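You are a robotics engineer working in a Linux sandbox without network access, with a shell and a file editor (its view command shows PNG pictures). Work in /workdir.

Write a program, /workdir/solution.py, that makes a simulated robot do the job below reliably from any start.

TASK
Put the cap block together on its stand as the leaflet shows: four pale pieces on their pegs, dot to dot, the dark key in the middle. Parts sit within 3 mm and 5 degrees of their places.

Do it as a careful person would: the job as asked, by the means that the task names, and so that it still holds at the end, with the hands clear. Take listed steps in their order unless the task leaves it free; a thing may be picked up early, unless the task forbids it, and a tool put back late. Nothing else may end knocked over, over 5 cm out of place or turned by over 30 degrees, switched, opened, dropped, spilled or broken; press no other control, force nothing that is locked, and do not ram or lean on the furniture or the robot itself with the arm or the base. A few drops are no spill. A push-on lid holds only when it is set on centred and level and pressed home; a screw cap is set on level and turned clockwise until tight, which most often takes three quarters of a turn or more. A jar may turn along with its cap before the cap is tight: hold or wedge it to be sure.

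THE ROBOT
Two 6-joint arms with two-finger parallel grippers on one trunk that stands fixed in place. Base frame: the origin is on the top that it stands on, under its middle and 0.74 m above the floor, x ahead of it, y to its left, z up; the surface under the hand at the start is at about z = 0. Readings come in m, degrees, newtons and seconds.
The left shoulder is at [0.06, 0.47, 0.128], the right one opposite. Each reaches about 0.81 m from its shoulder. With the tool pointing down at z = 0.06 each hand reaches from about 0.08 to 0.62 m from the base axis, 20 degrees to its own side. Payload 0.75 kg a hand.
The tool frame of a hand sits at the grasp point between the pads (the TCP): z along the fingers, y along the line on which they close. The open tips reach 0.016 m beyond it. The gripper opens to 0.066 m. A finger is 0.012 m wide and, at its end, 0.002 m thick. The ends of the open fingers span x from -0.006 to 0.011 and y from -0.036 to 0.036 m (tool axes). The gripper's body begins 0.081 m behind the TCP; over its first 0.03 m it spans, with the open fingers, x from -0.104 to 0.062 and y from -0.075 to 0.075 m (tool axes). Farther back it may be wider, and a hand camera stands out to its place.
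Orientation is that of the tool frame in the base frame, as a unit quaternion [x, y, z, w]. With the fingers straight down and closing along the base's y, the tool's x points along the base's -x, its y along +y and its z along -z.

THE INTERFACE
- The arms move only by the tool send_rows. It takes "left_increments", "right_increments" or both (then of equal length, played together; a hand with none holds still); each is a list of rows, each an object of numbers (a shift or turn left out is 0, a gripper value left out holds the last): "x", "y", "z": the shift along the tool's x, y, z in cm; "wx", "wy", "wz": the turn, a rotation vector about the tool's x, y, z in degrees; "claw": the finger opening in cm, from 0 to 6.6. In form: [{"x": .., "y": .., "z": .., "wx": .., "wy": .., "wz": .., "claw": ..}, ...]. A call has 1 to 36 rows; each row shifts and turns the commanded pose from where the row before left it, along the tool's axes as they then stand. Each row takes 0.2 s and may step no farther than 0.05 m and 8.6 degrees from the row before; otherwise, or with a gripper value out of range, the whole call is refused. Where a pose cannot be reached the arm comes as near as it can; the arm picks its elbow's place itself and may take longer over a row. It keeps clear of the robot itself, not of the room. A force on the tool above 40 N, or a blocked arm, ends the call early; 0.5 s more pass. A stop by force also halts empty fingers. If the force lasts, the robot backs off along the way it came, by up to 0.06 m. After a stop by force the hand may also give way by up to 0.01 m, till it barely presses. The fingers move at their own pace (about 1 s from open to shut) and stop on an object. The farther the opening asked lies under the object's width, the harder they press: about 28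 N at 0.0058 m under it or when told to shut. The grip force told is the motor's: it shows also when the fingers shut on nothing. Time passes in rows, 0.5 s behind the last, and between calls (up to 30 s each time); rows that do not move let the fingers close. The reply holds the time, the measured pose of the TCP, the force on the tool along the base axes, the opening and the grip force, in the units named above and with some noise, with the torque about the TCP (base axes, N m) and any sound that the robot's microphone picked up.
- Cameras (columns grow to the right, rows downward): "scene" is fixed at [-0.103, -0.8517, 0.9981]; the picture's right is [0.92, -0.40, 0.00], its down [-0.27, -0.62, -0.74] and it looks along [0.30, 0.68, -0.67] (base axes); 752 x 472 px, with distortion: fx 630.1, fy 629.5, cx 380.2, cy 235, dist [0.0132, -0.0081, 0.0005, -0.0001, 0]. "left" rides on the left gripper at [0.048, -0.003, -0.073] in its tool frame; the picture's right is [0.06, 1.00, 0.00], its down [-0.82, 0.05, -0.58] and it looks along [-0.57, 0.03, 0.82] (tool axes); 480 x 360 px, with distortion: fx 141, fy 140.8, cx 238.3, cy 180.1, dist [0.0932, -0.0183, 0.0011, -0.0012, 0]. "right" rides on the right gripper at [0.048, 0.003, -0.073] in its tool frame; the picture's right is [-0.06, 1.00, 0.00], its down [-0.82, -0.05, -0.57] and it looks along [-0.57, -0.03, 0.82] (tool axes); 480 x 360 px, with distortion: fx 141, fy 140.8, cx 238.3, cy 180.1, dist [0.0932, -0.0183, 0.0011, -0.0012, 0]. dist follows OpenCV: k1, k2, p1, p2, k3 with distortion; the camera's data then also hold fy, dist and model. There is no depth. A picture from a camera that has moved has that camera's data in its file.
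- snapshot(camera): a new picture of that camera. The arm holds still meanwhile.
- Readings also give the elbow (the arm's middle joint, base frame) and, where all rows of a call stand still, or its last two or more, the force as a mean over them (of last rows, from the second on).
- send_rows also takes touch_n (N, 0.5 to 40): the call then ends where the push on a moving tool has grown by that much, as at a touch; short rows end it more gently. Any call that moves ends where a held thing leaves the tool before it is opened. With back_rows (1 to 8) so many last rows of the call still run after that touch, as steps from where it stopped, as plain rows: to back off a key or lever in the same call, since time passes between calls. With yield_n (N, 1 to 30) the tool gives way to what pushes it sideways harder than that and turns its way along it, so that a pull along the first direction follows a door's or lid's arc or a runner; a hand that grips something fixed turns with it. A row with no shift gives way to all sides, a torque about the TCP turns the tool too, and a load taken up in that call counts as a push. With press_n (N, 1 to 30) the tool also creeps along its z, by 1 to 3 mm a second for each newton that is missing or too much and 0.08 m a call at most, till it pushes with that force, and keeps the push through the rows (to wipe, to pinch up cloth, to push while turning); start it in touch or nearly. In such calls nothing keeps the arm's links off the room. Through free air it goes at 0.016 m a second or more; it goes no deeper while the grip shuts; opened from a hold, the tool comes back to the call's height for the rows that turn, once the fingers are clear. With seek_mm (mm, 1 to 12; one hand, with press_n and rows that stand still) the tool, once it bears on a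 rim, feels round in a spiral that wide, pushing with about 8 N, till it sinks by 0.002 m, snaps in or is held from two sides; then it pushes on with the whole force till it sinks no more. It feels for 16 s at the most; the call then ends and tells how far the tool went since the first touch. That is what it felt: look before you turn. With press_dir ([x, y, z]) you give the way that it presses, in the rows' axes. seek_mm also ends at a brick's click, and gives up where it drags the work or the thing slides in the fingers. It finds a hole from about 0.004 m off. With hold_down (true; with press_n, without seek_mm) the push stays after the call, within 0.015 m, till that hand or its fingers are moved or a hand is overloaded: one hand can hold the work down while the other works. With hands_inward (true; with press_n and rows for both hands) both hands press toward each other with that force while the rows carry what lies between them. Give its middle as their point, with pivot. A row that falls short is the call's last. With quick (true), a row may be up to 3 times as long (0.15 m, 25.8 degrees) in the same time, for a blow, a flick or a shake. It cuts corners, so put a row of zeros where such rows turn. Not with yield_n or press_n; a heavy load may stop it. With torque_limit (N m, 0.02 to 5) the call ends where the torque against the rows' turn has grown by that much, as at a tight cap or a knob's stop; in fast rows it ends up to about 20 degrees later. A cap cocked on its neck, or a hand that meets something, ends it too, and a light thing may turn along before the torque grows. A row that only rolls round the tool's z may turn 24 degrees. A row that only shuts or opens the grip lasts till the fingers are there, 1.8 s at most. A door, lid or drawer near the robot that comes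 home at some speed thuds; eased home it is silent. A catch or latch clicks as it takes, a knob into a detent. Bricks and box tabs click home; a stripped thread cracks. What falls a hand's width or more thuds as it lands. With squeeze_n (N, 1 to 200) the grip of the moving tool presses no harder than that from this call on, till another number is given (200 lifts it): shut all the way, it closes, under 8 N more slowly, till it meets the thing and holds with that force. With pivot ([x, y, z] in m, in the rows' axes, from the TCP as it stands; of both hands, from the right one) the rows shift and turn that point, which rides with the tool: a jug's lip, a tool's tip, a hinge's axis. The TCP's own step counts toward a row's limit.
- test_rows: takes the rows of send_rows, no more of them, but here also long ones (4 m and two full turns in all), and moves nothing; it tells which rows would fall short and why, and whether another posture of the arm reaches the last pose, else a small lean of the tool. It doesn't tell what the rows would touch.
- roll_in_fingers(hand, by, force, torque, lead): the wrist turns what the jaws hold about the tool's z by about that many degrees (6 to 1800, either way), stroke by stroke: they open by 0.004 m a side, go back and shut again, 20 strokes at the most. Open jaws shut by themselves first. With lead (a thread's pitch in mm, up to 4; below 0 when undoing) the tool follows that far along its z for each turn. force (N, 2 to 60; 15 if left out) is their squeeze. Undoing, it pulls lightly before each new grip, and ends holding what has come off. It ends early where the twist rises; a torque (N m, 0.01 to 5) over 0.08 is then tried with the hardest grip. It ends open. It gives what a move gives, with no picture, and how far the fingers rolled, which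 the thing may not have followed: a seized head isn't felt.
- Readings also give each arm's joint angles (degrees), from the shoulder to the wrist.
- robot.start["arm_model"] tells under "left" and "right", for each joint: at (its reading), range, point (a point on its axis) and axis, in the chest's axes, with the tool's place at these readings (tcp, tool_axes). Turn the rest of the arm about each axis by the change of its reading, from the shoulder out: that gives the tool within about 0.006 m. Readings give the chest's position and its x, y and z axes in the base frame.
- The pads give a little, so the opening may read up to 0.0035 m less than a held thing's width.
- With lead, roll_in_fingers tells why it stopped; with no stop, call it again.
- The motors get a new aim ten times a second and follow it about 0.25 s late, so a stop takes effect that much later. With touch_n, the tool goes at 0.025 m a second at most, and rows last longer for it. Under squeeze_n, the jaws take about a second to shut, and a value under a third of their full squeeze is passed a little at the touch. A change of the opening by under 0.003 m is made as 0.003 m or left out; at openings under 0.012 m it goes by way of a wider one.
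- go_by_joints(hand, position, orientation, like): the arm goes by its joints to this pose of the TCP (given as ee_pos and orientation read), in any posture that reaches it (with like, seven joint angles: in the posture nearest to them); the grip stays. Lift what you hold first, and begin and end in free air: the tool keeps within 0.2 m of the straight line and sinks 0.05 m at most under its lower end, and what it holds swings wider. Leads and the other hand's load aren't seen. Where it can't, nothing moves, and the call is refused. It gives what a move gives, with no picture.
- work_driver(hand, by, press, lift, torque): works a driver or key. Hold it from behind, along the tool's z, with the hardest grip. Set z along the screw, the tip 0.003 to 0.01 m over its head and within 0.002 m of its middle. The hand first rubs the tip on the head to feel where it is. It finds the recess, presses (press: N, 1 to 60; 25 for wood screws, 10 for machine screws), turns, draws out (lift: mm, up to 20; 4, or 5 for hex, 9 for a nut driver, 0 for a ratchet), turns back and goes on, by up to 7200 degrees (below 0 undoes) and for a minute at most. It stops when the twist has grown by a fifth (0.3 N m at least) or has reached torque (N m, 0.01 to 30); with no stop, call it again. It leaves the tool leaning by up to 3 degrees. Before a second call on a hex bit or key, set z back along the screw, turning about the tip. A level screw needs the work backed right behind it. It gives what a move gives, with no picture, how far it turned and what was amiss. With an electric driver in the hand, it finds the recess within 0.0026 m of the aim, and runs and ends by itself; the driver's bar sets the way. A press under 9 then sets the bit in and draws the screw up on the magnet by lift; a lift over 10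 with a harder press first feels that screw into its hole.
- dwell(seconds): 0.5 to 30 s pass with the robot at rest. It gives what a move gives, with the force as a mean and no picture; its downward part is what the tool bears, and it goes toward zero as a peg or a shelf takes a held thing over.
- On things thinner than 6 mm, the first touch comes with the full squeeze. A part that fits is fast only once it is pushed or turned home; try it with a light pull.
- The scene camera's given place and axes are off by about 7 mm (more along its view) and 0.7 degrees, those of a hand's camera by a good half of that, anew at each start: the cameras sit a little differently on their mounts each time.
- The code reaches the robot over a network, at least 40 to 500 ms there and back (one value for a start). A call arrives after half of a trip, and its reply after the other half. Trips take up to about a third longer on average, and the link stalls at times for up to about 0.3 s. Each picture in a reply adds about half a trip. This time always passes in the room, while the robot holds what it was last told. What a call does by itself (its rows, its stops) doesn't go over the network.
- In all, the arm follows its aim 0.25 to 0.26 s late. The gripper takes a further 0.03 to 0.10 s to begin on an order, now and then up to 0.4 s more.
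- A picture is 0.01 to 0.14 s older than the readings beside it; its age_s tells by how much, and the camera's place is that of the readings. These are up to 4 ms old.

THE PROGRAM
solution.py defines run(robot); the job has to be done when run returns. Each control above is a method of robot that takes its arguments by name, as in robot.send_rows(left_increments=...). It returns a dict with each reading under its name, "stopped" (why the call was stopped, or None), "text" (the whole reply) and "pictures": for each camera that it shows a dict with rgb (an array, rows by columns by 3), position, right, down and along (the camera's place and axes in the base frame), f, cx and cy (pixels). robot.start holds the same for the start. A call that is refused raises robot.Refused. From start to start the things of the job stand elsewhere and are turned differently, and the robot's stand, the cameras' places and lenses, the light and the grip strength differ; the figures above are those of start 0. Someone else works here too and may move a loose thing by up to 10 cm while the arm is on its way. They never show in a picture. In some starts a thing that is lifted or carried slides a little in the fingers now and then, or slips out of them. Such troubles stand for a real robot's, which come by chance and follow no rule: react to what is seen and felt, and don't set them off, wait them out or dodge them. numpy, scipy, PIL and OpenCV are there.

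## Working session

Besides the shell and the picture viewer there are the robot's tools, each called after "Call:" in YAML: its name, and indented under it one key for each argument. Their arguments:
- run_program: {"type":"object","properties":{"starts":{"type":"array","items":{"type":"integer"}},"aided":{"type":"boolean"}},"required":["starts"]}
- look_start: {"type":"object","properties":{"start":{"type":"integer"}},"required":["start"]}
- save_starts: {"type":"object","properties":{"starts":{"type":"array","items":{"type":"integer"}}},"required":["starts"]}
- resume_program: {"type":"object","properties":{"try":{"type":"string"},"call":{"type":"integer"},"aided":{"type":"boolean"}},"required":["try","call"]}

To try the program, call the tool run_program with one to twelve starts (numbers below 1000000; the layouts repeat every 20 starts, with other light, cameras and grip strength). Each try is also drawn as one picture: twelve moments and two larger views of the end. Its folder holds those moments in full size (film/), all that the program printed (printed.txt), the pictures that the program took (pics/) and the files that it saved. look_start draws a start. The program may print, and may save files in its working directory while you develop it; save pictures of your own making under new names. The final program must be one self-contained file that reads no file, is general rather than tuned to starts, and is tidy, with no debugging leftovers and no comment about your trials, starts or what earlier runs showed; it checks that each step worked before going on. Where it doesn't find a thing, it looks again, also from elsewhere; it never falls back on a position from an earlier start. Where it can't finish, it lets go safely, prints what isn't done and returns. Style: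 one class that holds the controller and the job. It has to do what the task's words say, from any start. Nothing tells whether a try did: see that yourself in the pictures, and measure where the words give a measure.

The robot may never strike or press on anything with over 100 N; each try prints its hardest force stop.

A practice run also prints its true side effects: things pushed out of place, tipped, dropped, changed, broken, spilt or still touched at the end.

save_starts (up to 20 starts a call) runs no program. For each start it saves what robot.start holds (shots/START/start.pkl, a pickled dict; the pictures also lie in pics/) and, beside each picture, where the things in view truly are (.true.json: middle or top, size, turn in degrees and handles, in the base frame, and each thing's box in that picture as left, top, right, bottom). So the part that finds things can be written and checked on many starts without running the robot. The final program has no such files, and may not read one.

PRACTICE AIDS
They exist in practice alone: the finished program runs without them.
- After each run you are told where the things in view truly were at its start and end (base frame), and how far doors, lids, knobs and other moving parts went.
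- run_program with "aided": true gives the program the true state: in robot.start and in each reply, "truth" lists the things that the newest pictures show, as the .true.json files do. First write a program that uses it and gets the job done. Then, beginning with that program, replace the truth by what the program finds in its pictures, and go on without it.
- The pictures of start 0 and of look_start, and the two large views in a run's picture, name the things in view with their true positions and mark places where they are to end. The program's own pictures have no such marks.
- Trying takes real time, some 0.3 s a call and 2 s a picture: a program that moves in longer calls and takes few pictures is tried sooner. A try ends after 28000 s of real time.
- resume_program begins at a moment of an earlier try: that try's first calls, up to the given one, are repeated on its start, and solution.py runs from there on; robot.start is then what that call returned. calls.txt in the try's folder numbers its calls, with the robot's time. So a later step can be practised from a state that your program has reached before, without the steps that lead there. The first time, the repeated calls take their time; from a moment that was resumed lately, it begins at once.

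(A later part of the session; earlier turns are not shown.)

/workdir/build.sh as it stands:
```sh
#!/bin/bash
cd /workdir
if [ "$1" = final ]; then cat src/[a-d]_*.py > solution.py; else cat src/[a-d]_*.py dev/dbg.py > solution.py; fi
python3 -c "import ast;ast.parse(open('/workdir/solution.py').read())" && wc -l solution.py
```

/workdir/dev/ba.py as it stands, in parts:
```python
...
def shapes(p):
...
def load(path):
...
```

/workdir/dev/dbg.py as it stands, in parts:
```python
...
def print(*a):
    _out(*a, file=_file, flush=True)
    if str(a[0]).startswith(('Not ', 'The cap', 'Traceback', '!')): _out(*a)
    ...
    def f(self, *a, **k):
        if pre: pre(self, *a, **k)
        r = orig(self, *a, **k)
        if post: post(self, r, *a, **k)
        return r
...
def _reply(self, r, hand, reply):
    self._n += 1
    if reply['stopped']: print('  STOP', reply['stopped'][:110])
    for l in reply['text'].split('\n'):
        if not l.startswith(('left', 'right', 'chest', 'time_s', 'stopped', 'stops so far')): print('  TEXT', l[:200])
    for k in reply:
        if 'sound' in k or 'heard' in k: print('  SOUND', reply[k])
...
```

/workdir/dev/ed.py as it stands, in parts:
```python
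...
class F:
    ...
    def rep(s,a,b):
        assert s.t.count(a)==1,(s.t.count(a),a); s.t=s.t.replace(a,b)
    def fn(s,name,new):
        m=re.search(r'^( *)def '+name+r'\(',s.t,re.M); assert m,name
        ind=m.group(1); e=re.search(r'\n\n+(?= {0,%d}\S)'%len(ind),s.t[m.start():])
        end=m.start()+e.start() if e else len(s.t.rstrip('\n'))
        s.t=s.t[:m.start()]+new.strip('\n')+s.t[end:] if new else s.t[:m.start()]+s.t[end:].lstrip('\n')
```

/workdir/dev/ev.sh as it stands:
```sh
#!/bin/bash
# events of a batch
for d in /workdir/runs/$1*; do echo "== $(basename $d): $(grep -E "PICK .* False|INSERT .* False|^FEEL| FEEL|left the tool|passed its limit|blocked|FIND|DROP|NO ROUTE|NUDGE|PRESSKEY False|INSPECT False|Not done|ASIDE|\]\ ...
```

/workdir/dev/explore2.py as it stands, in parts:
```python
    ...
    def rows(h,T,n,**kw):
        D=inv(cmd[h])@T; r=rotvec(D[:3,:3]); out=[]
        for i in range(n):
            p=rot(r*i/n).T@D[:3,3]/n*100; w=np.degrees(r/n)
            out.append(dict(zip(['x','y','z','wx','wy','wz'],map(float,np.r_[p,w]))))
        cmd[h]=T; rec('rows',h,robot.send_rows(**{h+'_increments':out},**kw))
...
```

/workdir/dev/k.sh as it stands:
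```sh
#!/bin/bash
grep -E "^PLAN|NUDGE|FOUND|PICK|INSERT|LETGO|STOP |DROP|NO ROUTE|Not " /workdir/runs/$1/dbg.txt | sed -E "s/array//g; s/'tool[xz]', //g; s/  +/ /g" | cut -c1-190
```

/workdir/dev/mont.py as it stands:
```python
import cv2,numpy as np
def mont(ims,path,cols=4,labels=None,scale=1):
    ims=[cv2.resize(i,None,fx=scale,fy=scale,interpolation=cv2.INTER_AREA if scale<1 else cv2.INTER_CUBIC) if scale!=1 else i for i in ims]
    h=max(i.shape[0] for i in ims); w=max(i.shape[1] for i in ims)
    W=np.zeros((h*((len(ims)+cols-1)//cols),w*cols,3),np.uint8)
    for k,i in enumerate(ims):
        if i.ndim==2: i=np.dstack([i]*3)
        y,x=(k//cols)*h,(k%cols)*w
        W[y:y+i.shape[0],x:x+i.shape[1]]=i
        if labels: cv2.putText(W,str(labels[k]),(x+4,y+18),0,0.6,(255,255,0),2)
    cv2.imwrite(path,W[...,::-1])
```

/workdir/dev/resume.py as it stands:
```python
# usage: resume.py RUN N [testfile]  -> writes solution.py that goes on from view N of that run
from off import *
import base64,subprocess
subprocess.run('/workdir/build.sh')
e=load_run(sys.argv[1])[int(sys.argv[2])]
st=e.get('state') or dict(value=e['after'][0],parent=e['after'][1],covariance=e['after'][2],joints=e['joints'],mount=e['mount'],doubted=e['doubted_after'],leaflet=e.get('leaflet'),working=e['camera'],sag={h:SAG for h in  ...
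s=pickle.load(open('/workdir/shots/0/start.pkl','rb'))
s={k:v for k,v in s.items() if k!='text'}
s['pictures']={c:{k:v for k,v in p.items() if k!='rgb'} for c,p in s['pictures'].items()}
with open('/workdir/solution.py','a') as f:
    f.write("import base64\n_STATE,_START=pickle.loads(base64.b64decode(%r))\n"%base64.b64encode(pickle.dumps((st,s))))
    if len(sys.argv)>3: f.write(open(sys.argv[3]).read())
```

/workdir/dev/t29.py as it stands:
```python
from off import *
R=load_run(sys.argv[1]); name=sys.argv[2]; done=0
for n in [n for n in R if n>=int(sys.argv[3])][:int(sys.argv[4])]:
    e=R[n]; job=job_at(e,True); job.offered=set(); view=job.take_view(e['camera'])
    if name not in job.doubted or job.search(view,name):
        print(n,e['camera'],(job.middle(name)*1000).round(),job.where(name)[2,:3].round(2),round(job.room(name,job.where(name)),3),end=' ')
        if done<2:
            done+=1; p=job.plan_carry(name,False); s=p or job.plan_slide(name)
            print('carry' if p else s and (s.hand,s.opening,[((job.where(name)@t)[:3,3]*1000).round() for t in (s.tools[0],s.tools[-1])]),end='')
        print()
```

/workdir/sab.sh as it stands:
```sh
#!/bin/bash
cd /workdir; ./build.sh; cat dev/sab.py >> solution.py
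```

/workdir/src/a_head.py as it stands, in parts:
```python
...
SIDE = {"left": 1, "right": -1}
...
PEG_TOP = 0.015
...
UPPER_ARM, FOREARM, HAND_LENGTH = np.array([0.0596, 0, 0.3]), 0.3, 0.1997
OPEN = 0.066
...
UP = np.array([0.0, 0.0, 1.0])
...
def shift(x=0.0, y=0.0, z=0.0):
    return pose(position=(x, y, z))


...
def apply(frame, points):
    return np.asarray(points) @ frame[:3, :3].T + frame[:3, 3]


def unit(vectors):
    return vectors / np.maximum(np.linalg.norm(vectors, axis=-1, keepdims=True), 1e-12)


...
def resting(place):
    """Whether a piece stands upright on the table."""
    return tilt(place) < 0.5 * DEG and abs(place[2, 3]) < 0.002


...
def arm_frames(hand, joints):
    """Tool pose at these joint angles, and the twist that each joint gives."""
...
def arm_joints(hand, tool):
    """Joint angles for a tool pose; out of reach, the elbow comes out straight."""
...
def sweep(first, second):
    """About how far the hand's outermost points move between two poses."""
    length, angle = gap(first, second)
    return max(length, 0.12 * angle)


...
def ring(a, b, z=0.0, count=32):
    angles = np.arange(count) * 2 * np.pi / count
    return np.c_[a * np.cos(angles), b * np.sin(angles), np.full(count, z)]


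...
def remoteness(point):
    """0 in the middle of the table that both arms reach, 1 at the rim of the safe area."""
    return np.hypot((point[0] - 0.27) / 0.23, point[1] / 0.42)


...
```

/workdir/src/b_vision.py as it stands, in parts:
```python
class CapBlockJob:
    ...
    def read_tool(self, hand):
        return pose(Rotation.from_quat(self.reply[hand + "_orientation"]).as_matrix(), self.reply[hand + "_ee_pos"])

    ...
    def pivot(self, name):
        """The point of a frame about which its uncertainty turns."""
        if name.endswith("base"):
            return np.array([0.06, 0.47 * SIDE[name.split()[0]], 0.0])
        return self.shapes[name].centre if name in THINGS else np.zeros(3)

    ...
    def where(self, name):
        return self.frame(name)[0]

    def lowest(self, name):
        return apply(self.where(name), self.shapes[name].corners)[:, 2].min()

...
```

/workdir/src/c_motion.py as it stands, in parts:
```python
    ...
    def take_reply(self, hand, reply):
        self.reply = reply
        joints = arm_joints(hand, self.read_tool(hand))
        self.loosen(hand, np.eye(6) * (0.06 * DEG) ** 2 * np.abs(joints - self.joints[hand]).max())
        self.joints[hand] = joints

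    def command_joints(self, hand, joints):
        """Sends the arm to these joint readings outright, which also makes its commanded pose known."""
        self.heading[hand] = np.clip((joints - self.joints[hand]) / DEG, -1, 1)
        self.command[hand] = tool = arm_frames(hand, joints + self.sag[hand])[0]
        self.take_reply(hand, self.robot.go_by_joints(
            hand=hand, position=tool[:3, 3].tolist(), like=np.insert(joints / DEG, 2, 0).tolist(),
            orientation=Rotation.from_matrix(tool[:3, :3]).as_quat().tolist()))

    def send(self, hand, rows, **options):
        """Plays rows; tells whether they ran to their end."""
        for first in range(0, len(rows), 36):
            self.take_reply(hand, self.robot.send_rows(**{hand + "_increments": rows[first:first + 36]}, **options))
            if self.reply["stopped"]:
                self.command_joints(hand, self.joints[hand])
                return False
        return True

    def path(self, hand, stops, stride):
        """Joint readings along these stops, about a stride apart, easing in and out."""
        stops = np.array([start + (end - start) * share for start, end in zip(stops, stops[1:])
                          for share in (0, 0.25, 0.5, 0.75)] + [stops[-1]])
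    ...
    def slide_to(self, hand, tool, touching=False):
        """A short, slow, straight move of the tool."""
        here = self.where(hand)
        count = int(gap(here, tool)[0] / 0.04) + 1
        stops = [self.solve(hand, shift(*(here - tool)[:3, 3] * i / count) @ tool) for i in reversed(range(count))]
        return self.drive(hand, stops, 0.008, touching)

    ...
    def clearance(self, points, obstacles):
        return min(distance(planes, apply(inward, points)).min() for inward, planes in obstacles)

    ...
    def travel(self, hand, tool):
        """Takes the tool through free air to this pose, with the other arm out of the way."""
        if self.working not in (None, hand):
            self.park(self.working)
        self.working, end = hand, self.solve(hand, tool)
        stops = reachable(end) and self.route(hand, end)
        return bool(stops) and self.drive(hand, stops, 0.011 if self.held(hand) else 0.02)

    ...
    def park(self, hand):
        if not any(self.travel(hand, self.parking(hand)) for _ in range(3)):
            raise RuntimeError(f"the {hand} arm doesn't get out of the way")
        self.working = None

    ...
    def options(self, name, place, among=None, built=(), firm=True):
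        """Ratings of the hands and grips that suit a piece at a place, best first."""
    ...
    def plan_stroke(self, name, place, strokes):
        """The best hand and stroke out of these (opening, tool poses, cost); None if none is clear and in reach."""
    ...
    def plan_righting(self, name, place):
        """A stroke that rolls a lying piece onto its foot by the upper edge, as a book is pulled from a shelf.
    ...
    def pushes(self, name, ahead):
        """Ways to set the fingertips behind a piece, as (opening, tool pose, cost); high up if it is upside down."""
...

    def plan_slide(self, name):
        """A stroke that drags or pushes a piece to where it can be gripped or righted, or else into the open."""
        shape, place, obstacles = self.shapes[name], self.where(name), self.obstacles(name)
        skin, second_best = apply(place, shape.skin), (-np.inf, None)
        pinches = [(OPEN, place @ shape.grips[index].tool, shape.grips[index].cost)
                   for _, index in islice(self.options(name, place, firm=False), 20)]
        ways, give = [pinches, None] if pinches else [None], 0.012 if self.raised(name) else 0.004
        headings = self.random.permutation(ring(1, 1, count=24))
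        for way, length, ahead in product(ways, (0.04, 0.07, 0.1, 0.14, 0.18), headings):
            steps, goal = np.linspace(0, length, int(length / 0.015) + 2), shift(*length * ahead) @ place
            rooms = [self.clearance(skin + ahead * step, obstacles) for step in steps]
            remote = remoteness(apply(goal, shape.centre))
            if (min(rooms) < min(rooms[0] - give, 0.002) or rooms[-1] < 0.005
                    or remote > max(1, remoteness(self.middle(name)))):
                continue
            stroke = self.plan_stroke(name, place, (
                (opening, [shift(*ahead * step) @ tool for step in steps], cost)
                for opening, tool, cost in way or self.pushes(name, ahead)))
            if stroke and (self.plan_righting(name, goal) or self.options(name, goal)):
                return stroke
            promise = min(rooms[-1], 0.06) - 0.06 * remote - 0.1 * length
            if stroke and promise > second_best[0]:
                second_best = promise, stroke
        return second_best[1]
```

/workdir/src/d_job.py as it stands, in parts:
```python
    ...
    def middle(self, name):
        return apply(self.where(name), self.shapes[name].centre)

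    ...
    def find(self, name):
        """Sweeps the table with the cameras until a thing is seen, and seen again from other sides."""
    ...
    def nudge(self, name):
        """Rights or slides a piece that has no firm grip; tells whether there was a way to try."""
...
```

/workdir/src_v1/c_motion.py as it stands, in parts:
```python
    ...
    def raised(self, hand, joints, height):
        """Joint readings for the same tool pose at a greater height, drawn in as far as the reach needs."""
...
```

```bash
cd /workdir/src; PYTHONPATH=../dev python3 - <<'E'
from ed import F
with F('c_motion.py') as f:
    f.fn('send','''
    def anchor(self, hand):
        """Commands the arm anew where it stands, drawn in a little if it is at full stretch."""
        tool = self.read_tool(hand)
        inward = unit((self.pivot(hand + " base") - tool[:3, 3]) * (1, 1, 0))
        nearby = (arm_joints(hand, shift(*step * inward) @ tool) for step in np.arange(0, 0.02, 0.002))
        self.command_joints(hand, next(filter(reachable, nearby), self.joints[hand]))

    def send(self, hand, rows, **options):
        """Plays rows; tells whether they ran to their end."""
        for first in range(0, len(rows), 36):
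            self.take_reply(hand, self.robot.send_rows(**{hand + "_increments": rows[first:first + 36]}, **options))
            if self.reply["stopped"] or "out of reach" in self.reply["text"]:
                self.anchor(hand)
                return False
        return True
''')
    f.rep('''            return False
        if not touching:
''','''            return False
        if sweep(self.read_tool(hand), self.command[hand]) > 0.05:
            self.anchor(hand)
            return False
        if not touching:
''')
    f.rep('''**options):
            self.command_joints(hand, self.joints[hand])
''','''**options):
            self.anchor(hand)
''')
    f.rep('''            self.park(self.working)
        self.working, end''','''            self.park(self.working)
        if self.working is None:
            self.anchor(hand)
        self.working, end''')
    f.fn('plan_slide','''
    def plan_slide(self, name):
        """A stroke that drags or pushes a piece to where it can be gripped or righted, or else into the open.

        A piece that lies on the stand goes away from its lowest edge, so that it rides over the pegs.
        """
        shape, place, obstacles = self.shapes[name], self.where(name), self.obstacles(name)
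        skin, landed, second_best = apply(place, shape.skin), place, (-np.inf, None)
        headings = self.random.permutation(ring(1, 1, count=24))
        if self.raised(name):
            edge = skin[skin[:, 2] < skin[:, 2].min() + 0.003].mean(0)
            headings = headings[headings @ unit((self.middle(name) - edge) * (1, 1, 0)) > 0.6]
            skin, landed = skin + PEG_TOP * UP, shift(z=-self.lowest(name)) @ place
        pinches = [(OPEN, place @ shape.grips[index].tool, shape.grips[index].cost)
                   for _, index in islice(self.options(name, place, firm=False), 20)]
        ways = [pinches, None] if pinches else [None]
        for way, length, ahead in product(ways, (0.04, 0.07, 0.1, 0.14, 0.18), headings):
            steps, goal = np.linspace(0, length, int(length / 0.015) + 2), shift(*length * ahead) @ landed
            rooms = [self.clearance(skin + ahead * step, obstacles) for step in steps]
            room, remote = self.clearance(apply(goal, shape.skin), obstacles), remoteness(apply(goal, shape.centre))
            if min(rooms) < min(rooms[0] - 0.004, 0.002) or room < 0.005 or remote > max(1, remoteness(self.middle(name))):
                continue
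            stroke = self.plan_stroke(name, place, (
                (opening, [shift(*ahead * step) @ tool for step in steps], cost)
                for opening, tool, cost in way or self.pushes(name, ahead)))
            if stroke and (self.plan_righting(name, goal) or self.options(name, goal)):
                return stroke
            promise = min(room, 0.06) - 0.06 * remote - 0.1 * length
            if stroke and promise > second_best[0]:
                second_best = promise, stroke
        return second_best[1]
''')
    f.rep('''            if min(rooms) < min(rooms[0] - 0.004, 0.002) or room < 0.005 or remote > max(1, remoteness(self.middle(name))):
''','''            if (min(rooms) < min(rooms[0] - 0.004, 0.002) or room < 0.005
                    or remote > max(1, remoteness(self.middle(name)))):
''')
with F('/workdir/dev/dbg.py') as f:
    f.rep("        if not l.startswith((","        if 'out of reach' in l: print('  STOP REACH', l[:160])\n        if not l.startswith((")
E
awk 'length>120{print FILENAME": "FNR}' *.py; cd ../dev; export OMP_NUM_THREADS=1; python3 t29.py 032_start114 brow 146 1; python3 t29.py 032_start111 key 283 1; python3 resume.py 032_start114 125
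```

```text
146 right [344. -12.  86.] [0.   0.96 0.28] -0.014 None
283 right [274.  -3. 157.] [-0.04 -0.97  0.25] 0.001 ('right', 0.024, [array([269., -73., 171.]), array([269., 107., 171.])])
1657 solution.py
```

Call:
resume_program:
  try: "032_start114"
  call: 125
  aided: true

```text
start 114: the program ran to its end; ended at 1174 s after 353 calls; force stops 0; side effects: none; picture: runs/034_start114/film.png
truly, at the start (base frame, m): brow piece middle [0.239, 0.152, 0.044], turned -103.0 degrees; nape piece middle [0.191, -0.172, 0.043], turned -43.0 degrees; side piece middle [0.385, -0.096, 0.043], turned 120.0 degrees; side piece middle [0.34, 0.393, 0.043], turned 171.0 degrees; block key middle [0.415, 0.201, 0.044], turned 104.0 degrees
truly, at the end (base frame, m): brow piece middle [0.277, 0.02, 0.094], turned -90.0 degrees; nape piece middle [0.393, 0.02, 0.093], turned -90.0 degrees; side piece middle [0.335, 0.072, 0.093], turned -90.0 degrees; side piece middle [0.334, -0.033, 0.093], turned -90.0 degrees; block key middle [0.336, 0.02, 0.094], turned -90.0 degrees
The cap block is together.
cpu 123
```

```bash
cd /workdir; dev/ev.sh 034; grep -c "STOP REACH" runs/034*/dbg.txt; cd dev; export OMP_NUM_THREADS=1; python3 resume.py 032_start111 283
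```

```text
== 034_start114:  FIND brow; NUDGE brow; aside-green; NUDGE brow; FIND brow; NUDGE brow; FIND brow; NUDGE brow; FIND brow; NUDGE brow; FIND brow; NUDGE brow; FIND brow; NUDGE brow; FIND brow; NUDGE brow; FIND brow; feel-green; via-black;
0
1657 solution.py
```

Call:
resume_program:
  try: "032_start111"
  call: 283
  aided: true

```text
start 111: the program ran to its end; ended at 854 s after 75 calls; force stops 0; side effects: none; picture: runs/035_start111/film.png
truly, at the start (base frame, m): brow piece middle [0.197, 0.163, 0.044], turned -33.0 degrees; nape piece middle [0.198, -0.328, 0.043], turned 5.0 degrees; side piece middle [0.463, -0.006, 0.043], turned -175.0 degrees; side piece middle [0.418, 0.289, 0.043], turned 173.0 degrees; block key middle [0.144, -0.037, 0.044], turned 135.0 degrees; cap block leaflet middle [0.627, 0.071, 0.133], turned -89.0 degrees
truly, at the end (base frame, m): brow piece middle [0.227, -0.03, 0.094], turned -90.0 degrees; nape piece middle [0.343, -0.03, 0.093], turned -90.0 degrees; side piece middle [0.285, 0.023, 0.093], turned -90.0 degrees; side piece middle [0.285, -0.083, 0.093], turned -90.0 degrees; block key middle [0.285, -0.029, 0.094], turned -90.0 degrees
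The cap block is together.
cpu 14
```

```bash
cd /workdir/dev; export OMP_NUM_THREADS=1; ./ev.sh 035; python3 resume.py 032_start2338 180
```

```text
== 035_start111:  NUDGE key; FIND key; NUDGE key; FIND key;
1657 solution.py
```

Call:
resume_program:
  try: "032_start2338"
  call: 180
  aided: true

```text
start 2338: the program ran to its end; ended at 845 s after 202 calls; force stops 0; side effects: none; picture: runs/036_start2338/film.png
truly, at the start (base frame, m): brow piece middle [0.112, 0.155, 0.044], turned -95.0 degrees; nape piece middle [0.29, -0.322, 0.043], turned -22.0 degrees; side piece middle [0.285, -0.222, 0.043], turned 82.0 degrees; side piece middle [0.337, 0.29, 0.043], turned -79.0 degrees; block key middle [0.402, 0.071, 0.044], turned 39.0 degrees; cap block leaflet middle [0.569, -0.021, 0.133], turned -93.0 degrees
truly, at the end (base frame, m): brow piece middle [0.177, -0.03, 0.094], turned -90.0 degrees; nape piece middle [0.293, -0.03, 0.093], turned -90.0 degrees; side piece middle [0.235, 0.022, 0.093], turned -90.0 degrees; side piece middle [0.235, -0.083, 0.093], turned -90.0 degrees; block key middle [0.236, -0.03, 0.094], turned -90.0 degrees
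The cap block is together.
cpu 66
```

```bash
cd /workdir; rm -rf src_v4; cp -r src src_v4; ./sab.sh
```

```text
1657 solution.py
```

Call:
run_program:
  starts: [106,105,109,116,117,118,121,126]
  aided: true

```text
start 106: the program ran to its end; ended at 876 s after 407 calls; force stops 0; side effects: block key was dropped, not set down; block right was dropped, not set down; picture: runs/037_start106/film.png
truly, at the start (base frame, m): brow piece middle [0.132, 0.116, 0.044], turned -76.0 degrees; nape piece middle [0.14, -0.192, 0.043], turned -40.0 degrees; side piece middle [0.313, -0.252, 0.043], turned 32.0 degrees; side piece middle [0.31, 0.003, 0.043], turned -174.0 degrees; block key middle [0.285, 0.168, 0.044], turned -144.0 degrees; cap block leaflet middle [0.522, 0.058, 0.133], turned -96.0 degrees
truly, at the end (base frame, m): brow piece middle [0.127, -0.03, 0.094], turned -90.0 degrees; nape piece middle [0.242, -0.03, 0.093], turned -90.0 degrees; side piece middle [0.185, 0.023, 0.093], turned -90.0 degrees; side piece middle [0.184, -0.082, 0.093], turned -90.0 degrees; block key middle [0.185, -0.029, 0.094], turned -90.0 degrees
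! DROP nape [ 184.13 -138.16  137.35] [-0. -0.  1.]
! DROP black side [299.77 -15.64 206.99] [-0.14  0.61  0.78]
! DROP key [186.34 -39.89 216.81] [-0.24 -0.49  0.84]
The cap block is together.
cpu 113

start 105: the program ran to its end; ended at 922 s after 424 calls; force stops 0; side effects: none; picture: runs/037_start105/film.png
truly, at the start (base frame, m): brow piece middle [0.228, 0.098, 0.044], turned -102.0 degrees; nape piece middle [0.29, -0.284, 0.043], turned -14.0 degrees; side piece middle [0.128, -0.163, 0.043], turned -130.0 degrees; side piece middle [0.431, -0.013, 0.043], turned -154.0 degrees; block key middle [0.367, 0.176, 0.044], turned 16.0 degrees; cap block leaflet middle [0.626, -0.204, 0.133], turned -90.0 degrees
truly, at the end (base frame, m): brow piece middle [0.227, -0.08, 0.094], turned -90.0 degrees; nape piece middle [0.342, -0.08, 0.093], turned -90.0 degrees; side piece middle [0.284, -0.028, 0.093], turned -90.0 degrees; side piece middle [0.285, -0.132, 0.093], turned -90.0 degrees; block key middle [0.285, -0.08, 0.094], turned -90.0 degrees
! DROP brow [218.59  88.71  87.67] [ 0.02 -0.01  1.  ]
! DROP nape [ 284.58 -280.27   93.13] [-0.48  0.26  0.83]
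! DROP black side [ 278.27 -158.03  134.59] [ 0.01 -0.    1.  ]
The cap block is together.
cpu 128

start 109: the program ran to its end; ended at 591 s after 258 calls; force stops 0; side effects: none; picture: runs/037_start109/film.png
truly, at the start (base frame, m): brow piece middle [0.187, 0.07, 0.044], turned -102.0 degrees; nape piece middle [0.4, -0.366, 0.043], turned 5.0 degrees; side piece middle [0.326, -0.157, 0.043], turned -104.0 degrees; side piece middle [0.443, 0.29, 0.043], turned -162.0 degrees; block key middle [0.342, 0.107, 0.044], turned -128.0 degrees; cap block leaflet middle [0.685, 0.011, 0.133], turned -93.0 degrees
truly, at the end (base frame, m): brow piece middle [0.277, -0.03, 0.094], turned -90.0 degrees; nape piece middle [0.393, -0.03, 0.093], turned -90.0 degrees; side piece middle [0.335, 0.023, 0.093], turned -90.0 degrees; side piece middle [0.335, -0.082, 0.093], turned -90.0 degrees; block key middle [0.334, -0.03, 0.094], turned -90.0 degrees
! DROP key [339.71 108.95  71.18] [-0.01  0.01  1.  ]
The cap block is together.
cpu 64

start 116: the program ran to its end; ended at 1263 s after 610 calls; force stops 0; side effects: none; picture: runs/037_start116/film.png
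truly, at the start (base frame, m): brow piece middle [0.312, 0.13, 0.044], turned -76.0 degrees; nape piece middle [0.217, -0.328, 0.043], turned -32.0 degrees; side piece middle [0.336, -0.352, 0.043], turned -174.0 degrees; side piece middle [0.169, 0.307, 0.043], turned 49.0 degrees; block key middle [0.408, -0.05, 0.044], turned -144.0 degrees; cap block leaflet middle [0.575, -0.108, 0.133], turned -95.0 degrees
truly, at the end (base frame, m): brow piece middle [0.177, -0.08, 0.094], turned -90.0 degrees; nape piece middle [0.293, -0.08, 0.093], turned -90.0 degrees; side piece middle [0.235, -0.028, 0.093], turned -90.0 degrees; side piece middle [0.234, -0.133, 0.093], turned -90.0 degrees; block key middle [0.234, -0.081, 0.094], turned -90.0 degrees
! DROP green side [310.78   7.83 175.16] [0.02 0.11 0.99]
! DROP key [ 363.   -168.79  101.14] [-0.08  0.19  0.98]
! DROP key [ 232.67 -297.05   63.56] [-0.97  0.09  0.24]
The cap block is together.
cpu 182

start 117: the program ran to its end; ended at 574 s after 264 calls; force stops 0; side effects: none; picture: runs/037_start117/film.png
truly, at the start (base frame, m): brow piece middle [0.165, 0.036, 0.044], turned -80.0 degrees; nape piece middle [0.186, -0.306, 0.043], turned 22.0 degrees; side piece middle [0.497, -0.313, 0.043], turned 6.0 degrees; side piece middle [0.357, 0.223, 0.043], turned -106.0 degrees; block key middle [0.417, 0.351, 0.044], turned -136.0 degrees; cap block leaflet middle [0.612, 0.025, 0.133], turned -90.0 degrees
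truly, at the end (base frame, m): brow piece middle [0.227, -0.08, 0.094], turned -90.0 degrees; nape piece middle [0.343, -0.08, 0.093], turned -90.0 degrees; side piece middle [0.284, -0.028, 0.093], turned -90.0 degrees; side piece middle [0.284, -0.133, 0.093], turned -90.0 degrees; block key middle [0.284, -0.081, 0.094], turned -89.0 degrees
! DROP nape [334.27 -88.66 158.02] [ 0.51 -0.15  0.85]
The cap block is together.
cpu 70

start 118: the program ran to its end; ended at 1406 s after 625 calls; force stops 0; side effects: none; picture: runs/037_start118/film.png
truly, at the start (base frame, m): brow piece middle [0.112, 0.155, 0.044], turned -95.0 degrees; nape piece middle [0.29, -0.322, 0.043], turned -22.0 degrees; side piece middle [0.285, -0.222, 0.043], turned 82.0 degrees; side piece middle [0.337, 0.29, 0.043], turned -79.0 degrees; block key middle [0.402, 0.071, 0.044], turned 39.0 degrees; cap block leaflet middle [0.569, -0.021, 0.133], turned -93.0 degrees
truly, at the end (base frame, m): brow piece middle [0.178, -0.03, 0.094], turned -90.0 degrees; nape piece middle [0.293, -0.03, 0.093], turned -90.0 degrees; side piece middle [0.235, 0.022, 0.093], turned -90.0 degrees; side piece middle [0.075, -0.278, 0.027], turned -114.0 degrees; block key middle [0.402, 0.071, 0.044], turned 39.0 degrees
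! DROP black side [ 181.25 -178.41  140.46] [-0.33 -0.43  0.84]
Not done: it found no way there; nothing moved.
Not in the block: black side, key.
cpu 187

start 121: the program ran to its end; ended at 1251 s after 527 calls; force stops 0; side effects: none; picture: runs/037_start121/film.png
truly, at the start (base frame, m): brow piece middle [0.398, 0.182, 0.044], turned -51.0 degrees; nape piece middle [0.293, -0.318, 0.043], turned -18.0 degrees; side piece middle [0.426, -0.201, 0.043], turned 163.0 degrees; side piece middle [0.286, 0.403, 0.043], turned -150.0 degrees; block key middle [0.539, -0.002, 0.044], turned 10.0 degrees; cap block leaflet middle [0.692, 0.081, 0.133], turned -91.0 degrees
truly, at the end (base frame, m): brow piece middle [0.277, 0.02, 0.094], turned -90.0 degrees; nape piece middle [0.392, 0.02, 0.093], turned -90.0 degrees; side piece middle [0.335, 0.072, 0.093], turned -90.0 degrees; side piece middle [0.334, -0.033, 0.093], turned -90.0 degrees; block key middle [0.335, 0.021, 0.094], turned -90.0 degrees
! DROP brow [276.69  31.37 158.17] [ 0.42 -0.35  0.84]
! DROP key [386.99 156.06 153.1 ] [-0.3  -0.43  0.85]
! DROP key [336.21  91.38 229.61] [ 0.57 -0.23  0.79]
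The cap block is together.
cpu 129

start 126: the program ran to its end; ended at 572 s after 255 calls; force stops 0; side effects: none; picture: runs/037_start126/film.png
truly, at the start (base frame, m): brow piece middle [0.132, 0.116, 0.044], turned -76.0 degrees; nape piece middle [0.14, -0.192, 0.043], turned -40.0 degrees; side piece middle [0.313, -0.252, 0.043], turned 32.0 degrees; side piece middle [0.31, 0.003, 0.043], turned -174.0 degrees; block key middle [0.285, 0.168, 0.044], turned -144.0 degrees; cap block leaflet middle [0.522, 0.058, 0.133], turned -96.0 degrees
truly, at the end (base frame, m): brow piece middle [0.128, -0.03, 0.094], turned -90.0 degrees; nape piece middle [0.242, -0.03, 0.093], turned -90.0 degrees; side piece middle [0.184, 0.022, 0.093], turned -90.0 degrees; side piece middle [0.184, -0.083, 0.093], turned -90.0 degrees; block key middle [0.185, -0.03, 0.094], turned -90.0 degrees
! DROP brow [122.67  90.73 152.06] [0.54 0.12 0.83]
The cap block is together.
cpu 78
```

```bash
cd /workdir; dev/ev.sh 037 | grep -E "106|118" | cut -c1-700; grep -c "STOP REACH" runs/037*/dbg.txt | tr '\n' ' '; echo; grep -B7 -A3 "Not done" runs/037_start118/dbg.txt | grep -vE "refit|keyev" | sed -E 's/  +/ /g; s/array//g' | cut -c1-210; tail -6 runs/037_start118/calls.txt | tr '\n' ';'; grep -E "DROP|thud" runs/037_start106/dbg.txt | cut -c1-80
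```

```text
== 037_start106:  aside-black; NUDGE black; FIND black; PICK brow False; NUDGE brow; DROP nape; FIND nape; DROP black; FIND black; via-black; DROP key; FIND key; NUDGE key; FIND key; NUDGE key; FIND key; NUDGE key; FIND key; NUDGE key; FIND key; NUDGE key; FIND key;
== 037_start118:  FIND brow; PICK nape False; feel-green; via-black; DROP black; FIND black; NUDGE black; FIND black; NUDGE black; FIND black; NUDGE black; FIND black; NUDGE black; FIND black; NUDGE black; FIND black; NUDGE black; FIND black; NUDGE black; FIND black; NUDGE black; FIND black; NUDGE black; FIND black; NUDGE black; FIND black; NUDGE black; FIND black; NUDGE black; FIND black; NUDGE black; FIND black; NUDGE black; FIND black; NUDGE black; FIND black; NUDGE black; FIND black; NUDGE black; FIND black; NUDGE black; FIND black; NUDGE black; FIND black; NUDGE black; FIND black; NUDGE black; FIND black; NUDGE black; FIND black; NUDGE black; FIND black; NUDGE black; FIND black; NUDGE b
runs/037_start105/dbg.txt:0 runs/037_start106/dbg.txt:0 runs/037_start109/dbg.txt:0 runs/037_start116/dbg.txt:0 runs/037_start117/dbg.txt:0 runs/037_start118/dbg.txt:13 runs/037_start121/dbg.txt:0 runs/037_start126/dbg.txt:0 
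PLAN black side [ 74.84 -270.66 26.51] None
NUDGE black side [ 74.84 -270.66 26.51] [ 0. -1. 0.]
PLANPUSH black side ('right', 0.024, ([-0.18, -0.18, -0.97]), ([ 15.54, -329.96, 25.45]), ([ 43.82, -301.67, 25.45]))
 route 10 top 0.154 cpu 0.3
 #621 t1400 drive r at [ 29.26 -316.2 104.43] miss [0.23 0.27 7.76] [-0.01 0.06 0.17] F[0. 0. 1.] 
 #622 see right {'st': '19/30', 'br': '14/14', 'bl': '74/74'} ['bl', 'st'] 
 STOP REACH right hand out of reach, approached as far as the arm can: row 1 (row 1: the arm would meet the robot's body; short by 0.006 m and 0.0 degrees)
Not done: it found no way there; nothing moved.
 route 21 top 0.300 cpu 0.2
 #624 t1406 drive r at [ 282.66 -469.37 294.92] miss [ 2.66 0.63 -5.08] [-0.48 0.38 0.42] F[-2. 0. -3.] 
Not in the block: black side, key.
619 1394.7 s snapshot;620 1395.0 s snapshot;621 1400.0 s send_rows;622 1400.0 s snapshot;623 1400.9 s send_rows;624 1406.3 s send_rows;  TEXT heard: thud
  SOUND thud
! DROP nape [ 184.13 -138.16  137.35] [-0. -0.  1.]
  TEXT heard: thud
  SOUND thud
! DROP black side [299.77 -15.64 206.99] [-0.14  0.61  0.78]
  TEXT heard: thud
  SOUND thud
! DROP key [186.34 -39.89 216.81] [-0.24 -0.49  0.84]
```

```bash
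cd /workdir; grep -E "STOP REACH" -A1 runs/037_start118/dbg.txt | grep -v "^--" | sed -E 's/.*can: //; s/  +/ /g; s/ miss.*//' | paste - - | cut -c1-150 | head -13; dev/k.sh 037_start118 | grep -E "NUDGE|PLANPUSH" | sed -E 's/black side//; s/[(),]//g; s/  +/ /g' | paste - - | cut -c1-150 | awk 'NR<=6 || NR%4==0'; cd dev; export OMP_NUM_THREADS=1; python3 - <<'E'
from off import *
rows=[]
for p in glob.glob('/workdir/runs/0[23][0-9]_*/log.pkl'):
    for e in pickle.load(open(p,'rb')):
        if e['kind']=='drive':
            T=arm_frames(e['hand'],e['q'])[0]; s=np.array([.06,.47*SIDE[e['hand']]])
            rows.append((np.hypot(*(T[:2,3]-s)),np.hypot(*(apply(T,(0,0,-HAND_LENGTH))[:2]-s)),T[2,3],*np.degrees(e['q']),p.split('/')[3]))
rows.sort(); seen={}
for r in rows:
    if seen.setdefault(r[-1],0)<2 and len(seen)<5: seen[r[-1]]+=1; print(r[-1],(np.array(r[:3])*1000).round(),np.round(r[3:9]))
E
```

```text
row 31 (row 31: the arm would meet the robot's body; short by 0.0 m and 0.0 degrees)	 #296 t668 drive r at [ 94.54 -292.94 107.33]
row 30 (row 30: the arm would meet the robot's body; short by 0.0 m and 0.0 degrees)	 #313 t708 drive r at [ 83.49 -302.42 109.43]
row 32 (row 32: the arm would meet the robot's body; short by 0.0 m and 0.0 degrees)	 #330 t747 drive r at [ 62.18 -294.28 106.02]
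row 32 (row 32: the arm would meet the robot's body; short by 0.0 m and 0.0 degrees)	 #347 t786 drive r at [ 58.23 -302.75 108.03]
row 33 (row 33: the arm would meet the robot's body; short by 0.0 m and 0.0 degrees)	 #364 t825 drive r at [ 50.54 -312.14 107.45]
row 31 (row 31: the arm would meet the robot's body; short by 0.0 m and 0.0 degrees)	 #397 t897 drive r at [ 61.58 -309.52 113.74]
row 32 (row 32: the arm would meet the robot's body; short by 0.0 m and 0.0 degrees)	 #429 t968 drive r at [ 74.89 -296.44 108.27]
row 28 (row 28: the arm would meet the robot's body; short by 0.0 m and 0.0 degrees)	 #447 t1007 drive r at [ 66.49 -304.29 112.89]
row 32 (row 32: the arm would meet the robot's body; short by 0.0 m and 0.0 degrees)	 #512 t1154 drive r at [ 56.37 -295.06 105.6 ]
row 32 (row 32: the arm would meet the robot's body; short by 0.0 m and 0.0 degrees)	 #529 t1193 drive r at [ 49.65 -305.62 107.54]
row 31 (row 31: the arm would meet the robot's body; short by 0.0 m and 0.0 degrees)	 #546 t1232 drive r at [ 42.53 -318.05 109.42]
row 26 (row 26: the arm would meet the robot's body; short by 0.001 m and 0.0 degrees)	 #612 t1380 drive r at [ 2.28 -328.81 119.61]
row 1 (row 1: the arm would meet the robot's body; short by 0.006 m and 0.0 degrees)	Not done: it found no way there; nothing moved.
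NUDGE [ 194.78 -184.92 26.47] [ 0.01 -1. 0.01]	NUDGE [ 185.9 -192.22 25.99] [ 0. -1. 0.]
NUDGE [ 177.46 -200.71 26.22] [ 0. -1. 0.]	NUDGE [ 170.93 -207.93 26.16] [ 0. -1. 0.]
NUDGE [ 162.44 -216.05 26.16] [-0. -1. 0.]	NUDGE [ 154.42 -224.72 26.24] [-0. -1. 0.]
NUDGE [ 146.86 -232.31 26.32] [-0. -1. 0.]	NUDGE [ 139.79 -238.76 26.43] [ 0. -1. 0.]
NUDGE [ 132.34 -248.23 26.48] [-0. -1. 0.]	NUDGE [ 123.8 -257.75 26.48] [ 0. -1. 0.]
PLANPUSH 'right' 0.024 [-0.13 -0.22 -0.97] [ 81.87 -330.37 25.45] [ 101.87 -295.73 25.45]	NUDGE [ 132.65 -234.87 26.48] [ 0.01 -1. 0. ]
NUDGE [ 140.84 -217.78 26.56] [ 0.01 -1. 0.01]	NUDGE [ 135.49 -227.82 26.07] [ 0.01 -1. 0. ]
NUDGE [ 138.28 -229.99 26.18] [ 0.01 -1. 0. ]	NUDGE [ 130.01 -239.81 25.97] [ 0. -1. 0.]
NUDGE [ 74.84 -270.66 26.51] [ 0. -1. 0.]	PLANPUSH 'right' 0.024 [-0.18 -0.18 -0.97] [ 15.54 -329.96 25.45] [ 43.82 -301.67 25.45]
037_start118 [131. 183.  24.] [ 74. -16. 152.   2.  59.  14.]
026_start115 [138. 120. 171.] [ 43. -47. 138.  -2.  84. 128.]
037_start118 [145. 183. 103.] [ 88. -28. 143.   8.  78.  43.]
021_start115 [155. 189. 137.] [ -9. -29. 140.  24.  87.  -4.]
026_start115 [156. 193. 138.] [-20. -28. 139.  23.  87.  -6.]
022_start110 [156. 138. 134.] [131. -42. 144. -14.  75.   1.]
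021_start115 [157. 191. 138.] [-10. -28. 139.  24.  87.  -4.]
022_start110 [157. 141. 134.] [132. -41. 144. -15.  75.   1.]
```

```bash
cd /workdir; f=runs/037_start118/dbg.txt; n=$(grep -n "^NUDGE black" $f | head -1 | cut -d: -f1); tail -n +$((n-3)) $f | grep -vE "refit|keyev|route" | sed -E "s/  +/ /g; s/\{.*('bl': '[0-9\/]*').*\} \[/\1 [/" | cut -c1-130 | head -16; ls dev/*.py | tr '\n' ' '; cat dev/topple.py | head -30
```

```text
 #218 see right 'bl': '110/112' ['bl', 'br', 'gr', 'na', 'st'] 
 FOUND black side [ 194.78 -184.92 26.47] [ 0.01 -1. 0.01] TRUTH [('side ', array([235., 22., 93.])), ('side ', array([ 199., -193
PLAN black side [ 194.78 -184.92 26.47] None
NUDGE black side [ 194.78 -184.92 26.47] [ 0.01 -1. 0.01]
 #220 t490 drive r at [ 161.31 -215.86 96.78] miss [ 0.13 -0.07 0.29] [ 0.09 -0.02 -0.29] F[-0. 0. 1.] 
 #221 see right 'bl': '128/130' ['bl', 'br', 'st'] 
 #222 see right 'bl': '127/129' ['bl', 'br', 'st'] 
 #223 fingers right 0.0 0.0 20.1
 #224 t494 drive r at [ 164.09 -212.84 77.3 ] miss [-1.26 -0.26 0.86] [-0.04 0.11 0.2 ] F[-0. 0. 3.] 
 #225 t496 drive r T at [ 164.32 -213.26 69.78] miss [-1.02 -0.69 0.34] [-0.06 0.06 0.26] F[-0. 1. 2.] 
 #228 t507 drive r at [ 121.36 -256.18 88.78] miss [-0.22 -1.03 1.36] [ 0.65 -0.15 0.22] F[-0. -1. -2.] 
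 #229 fingers right 0.066 0.0659 0.0
FIND black side
 #230 t514 drive r at [ 209.65 -154.87 242.23] miss [ 1.88 3.28 -4.77] [-0.58 0.31 0.02] F[-2. -3. -2.] 
 found black side [ 185.99 -191.42 25.33] [-84.85 34.93 -36.01] up [ 0.01 -1. 0. ] None free
 #231 see right {'st': '35/41', 'br': '12/13', 'na': '18/28', 'gr': '19/24', 'ke': '28/30'} ['bl', 'gr', 'ke', 'na', 'st'] 
dev/ba.py dev/ba2.py dev/ba3.py dev/base.py dev/dbg.py dev/dots.py dev/ed.py dev/explore1.py dev/explore2.py dev/holes.py dev/k0.py dev/kin1.py dev/kin2.py dev/mont.py dev/off.py dev/pegs.py dev/pl.py dev/resume.py dev/sab.py dev/show.py dev/slips.py dev/st.py dev/t1.py dev/t10.py dev/t11.py dev/t12.py dev/t13.py dev/t14.py dev/t15.py dev/t16.py dev/t17.py dev/t18.py dev/t19.py dev/t2.py dev/t20.py dev/t21.py dev/t22.py dev/t23.py dev/t24.py dev/t25.py dev/t26.py dev/t27.py dev/t28.py dev/t29.py dev/t3.py dev/t30.py dev/t31.py dev/t4.py dev/t5.py dev/t6.py dev/t7.py dev/t8.py dev/t9.py dev/topple.py dev/x1.py dev/x2.py dev/x3.py 
# ---- practice only: knock pieces over, then stand them up again ----
def _test(job):
    seed = int(abs(job.robot.start['pictures']['scene']['position'][0]) * 1e6); rng = np.random.default_rng(seed)
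    job.survey()
    def findall():
        for _ in range(8):
            miss = [n for n in PIECES if n in job.doubted or n not in job.value]
            if not miss: return
            job.find(miss[0])
    for name in rng.permutation(['key', 'key', 'brow', 'nape', 'brow', 'nape', 'green side', 'black side']).tolist():
        findall(); shape, place = job.shapes[name], job.where(name)
        if not resting(place): continue
        dirs = [(0, 1, 0), (0, -1, 0)]; plan = None
        for d in rng.permutation(dirs):
            ahead = place[:3, :3] @ d; skin = apply(place, shape.skin)
            if min(job.clearance(skin + ahead * s, job.obstacles(name)) for s in (0.03, 0.06, 0.09)) < 0.005 or remoteness(job.middle(name) + 0.07 * ahead) > 1.15: continue
            strokes = []
            for o, tool, c in job.pushes(name, ahead):
                tool = shift(z=0.06) @ tool; strokes.append((o, [shift(*ahead * s) @ tool for s in np.arange(0, 0.1, 0.015)], c))
            plan = job.plan_stroke(name, place, strokes)
            if plan: break
        if not plan: continue
        job.plan_slide = lambda n: plan; job.nudge(name); del job.plan_slide
        findall(); print('! TOPPLED', name, d, (job.middle(name) * 1000).round(), job.where(name)[2, :3])
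        for k in range(6):
            if resting(job.where(name)): break
            kind = 'grip' if job.options(name, job.where(name)) else 'right' if job.plan_righting(name, job.where(name)) else 'slide'
            ok = job.carry(name, aside=True) or job.nudge(name); findall()
            print('!    ', kind, ok, (job.middle(name) * 1000).round(), job.where(name)[2, :3])
```

```bash
cd /workdir/dev; export OMP_NUM_THREADS=1; cat > x4.py <<'E'

def _test(job):
    name = 'black side'
    for extra, force, dwell in VARIANTS:
        def roll_up(hand, start, end):
            back = -extra * unit((end - start)[:3, 3] * (1, 1, 0))
            job.slide_to(hand, shift(*back) @ start, touching=True)
            n = 26 - dwell
            step = 100 * (end - start)[:3, 3] @ job.read_tool(hand)[:3, :3] / n
            job.send(hand, [{}] * dwell + [dict(zip("xyz", step.tolist()))] * n + [{}] * 10, press_n=force, press_dir=(-job.read_tool(hand)[2, :3]).tolist())
            print('!  end tip', (apply(job.where(hand), (0, 0, .016)) * 1000).round(), 'start', (apply(start, (0, 0, .016)) * 1000).round(), job.reply[hand + '_wrist_force'], job.reply['text'].split('\n')[1][:150])
            job.anchor(hand)
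        job.roll_up = roll_up
        job.nudge(name); job.find(name)
        print('! variant', extra, force, dwell, (job.middle(name) * 1000).round(), job.where(name)[2, :3])
        if resting(job.where(name)): break
VARIANTS = ((0.005, 10, 4), (0.0, 10, 10), (0.0, 16, 4), (0.01, 16, 4), (0.0, 5, 4))
E
python3 resume.py 037_start118 218 x4.py
```

```text
1657 solution.py
```

Call:
resume_program:
  try: "037_start118"
  call: 218
  aided: true

```text
start 118: the program ran to its end; ended at 520 s after 16 calls; force stops 0; side effects: none; picture: runs/038_start118/film.png
truly, at the start (base frame, m): brow piece middle [0.112, 0.155, 0.044], turned -95.0 degrees; nape piece middle [0.29, -0.322, 0.043], turned -22.0 degrees; side piece middle [0.285, -0.222, 0.043], turned 82.0 degrees; side piece middle [0.337, 0.29, 0.043], turned -79.0 degrees; block key middle [0.402, 0.071, 0.044], turned 39.0 degrees; cap block leaflet middle [0.569, -0.021, 0.133], turned -93.0 degrees
truly, at the end (base frame, m): brow piece middle [0.178, -0.03, 0.094], turned -90.0 degrees; nape piece middle [0.293, -0.03, 0.093], turned -90.0 degrees; side piece middle [0.235, 0.022, 0.093], turned -90.0 degrees; side piece middle [0.161, -0.228, 0.043], turned -135.0 degrees; block key middle [0.402, 0.071, 0.044], turned 39.0 degrees; cap block leaflet middle [0.569, -0.021, 0.133], turned -93.0 degrees
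!  end tip [ 140. -238.   26.] start [ 168. -210.   54.] [-0.5, -0.3, 2.1] left_ee_pos: [0.2884, 0.4621, 0.3053]
! variant 0.005 10 4 [ 158. -220.   43.] [-0. -0.  1.]
cpu 3
```

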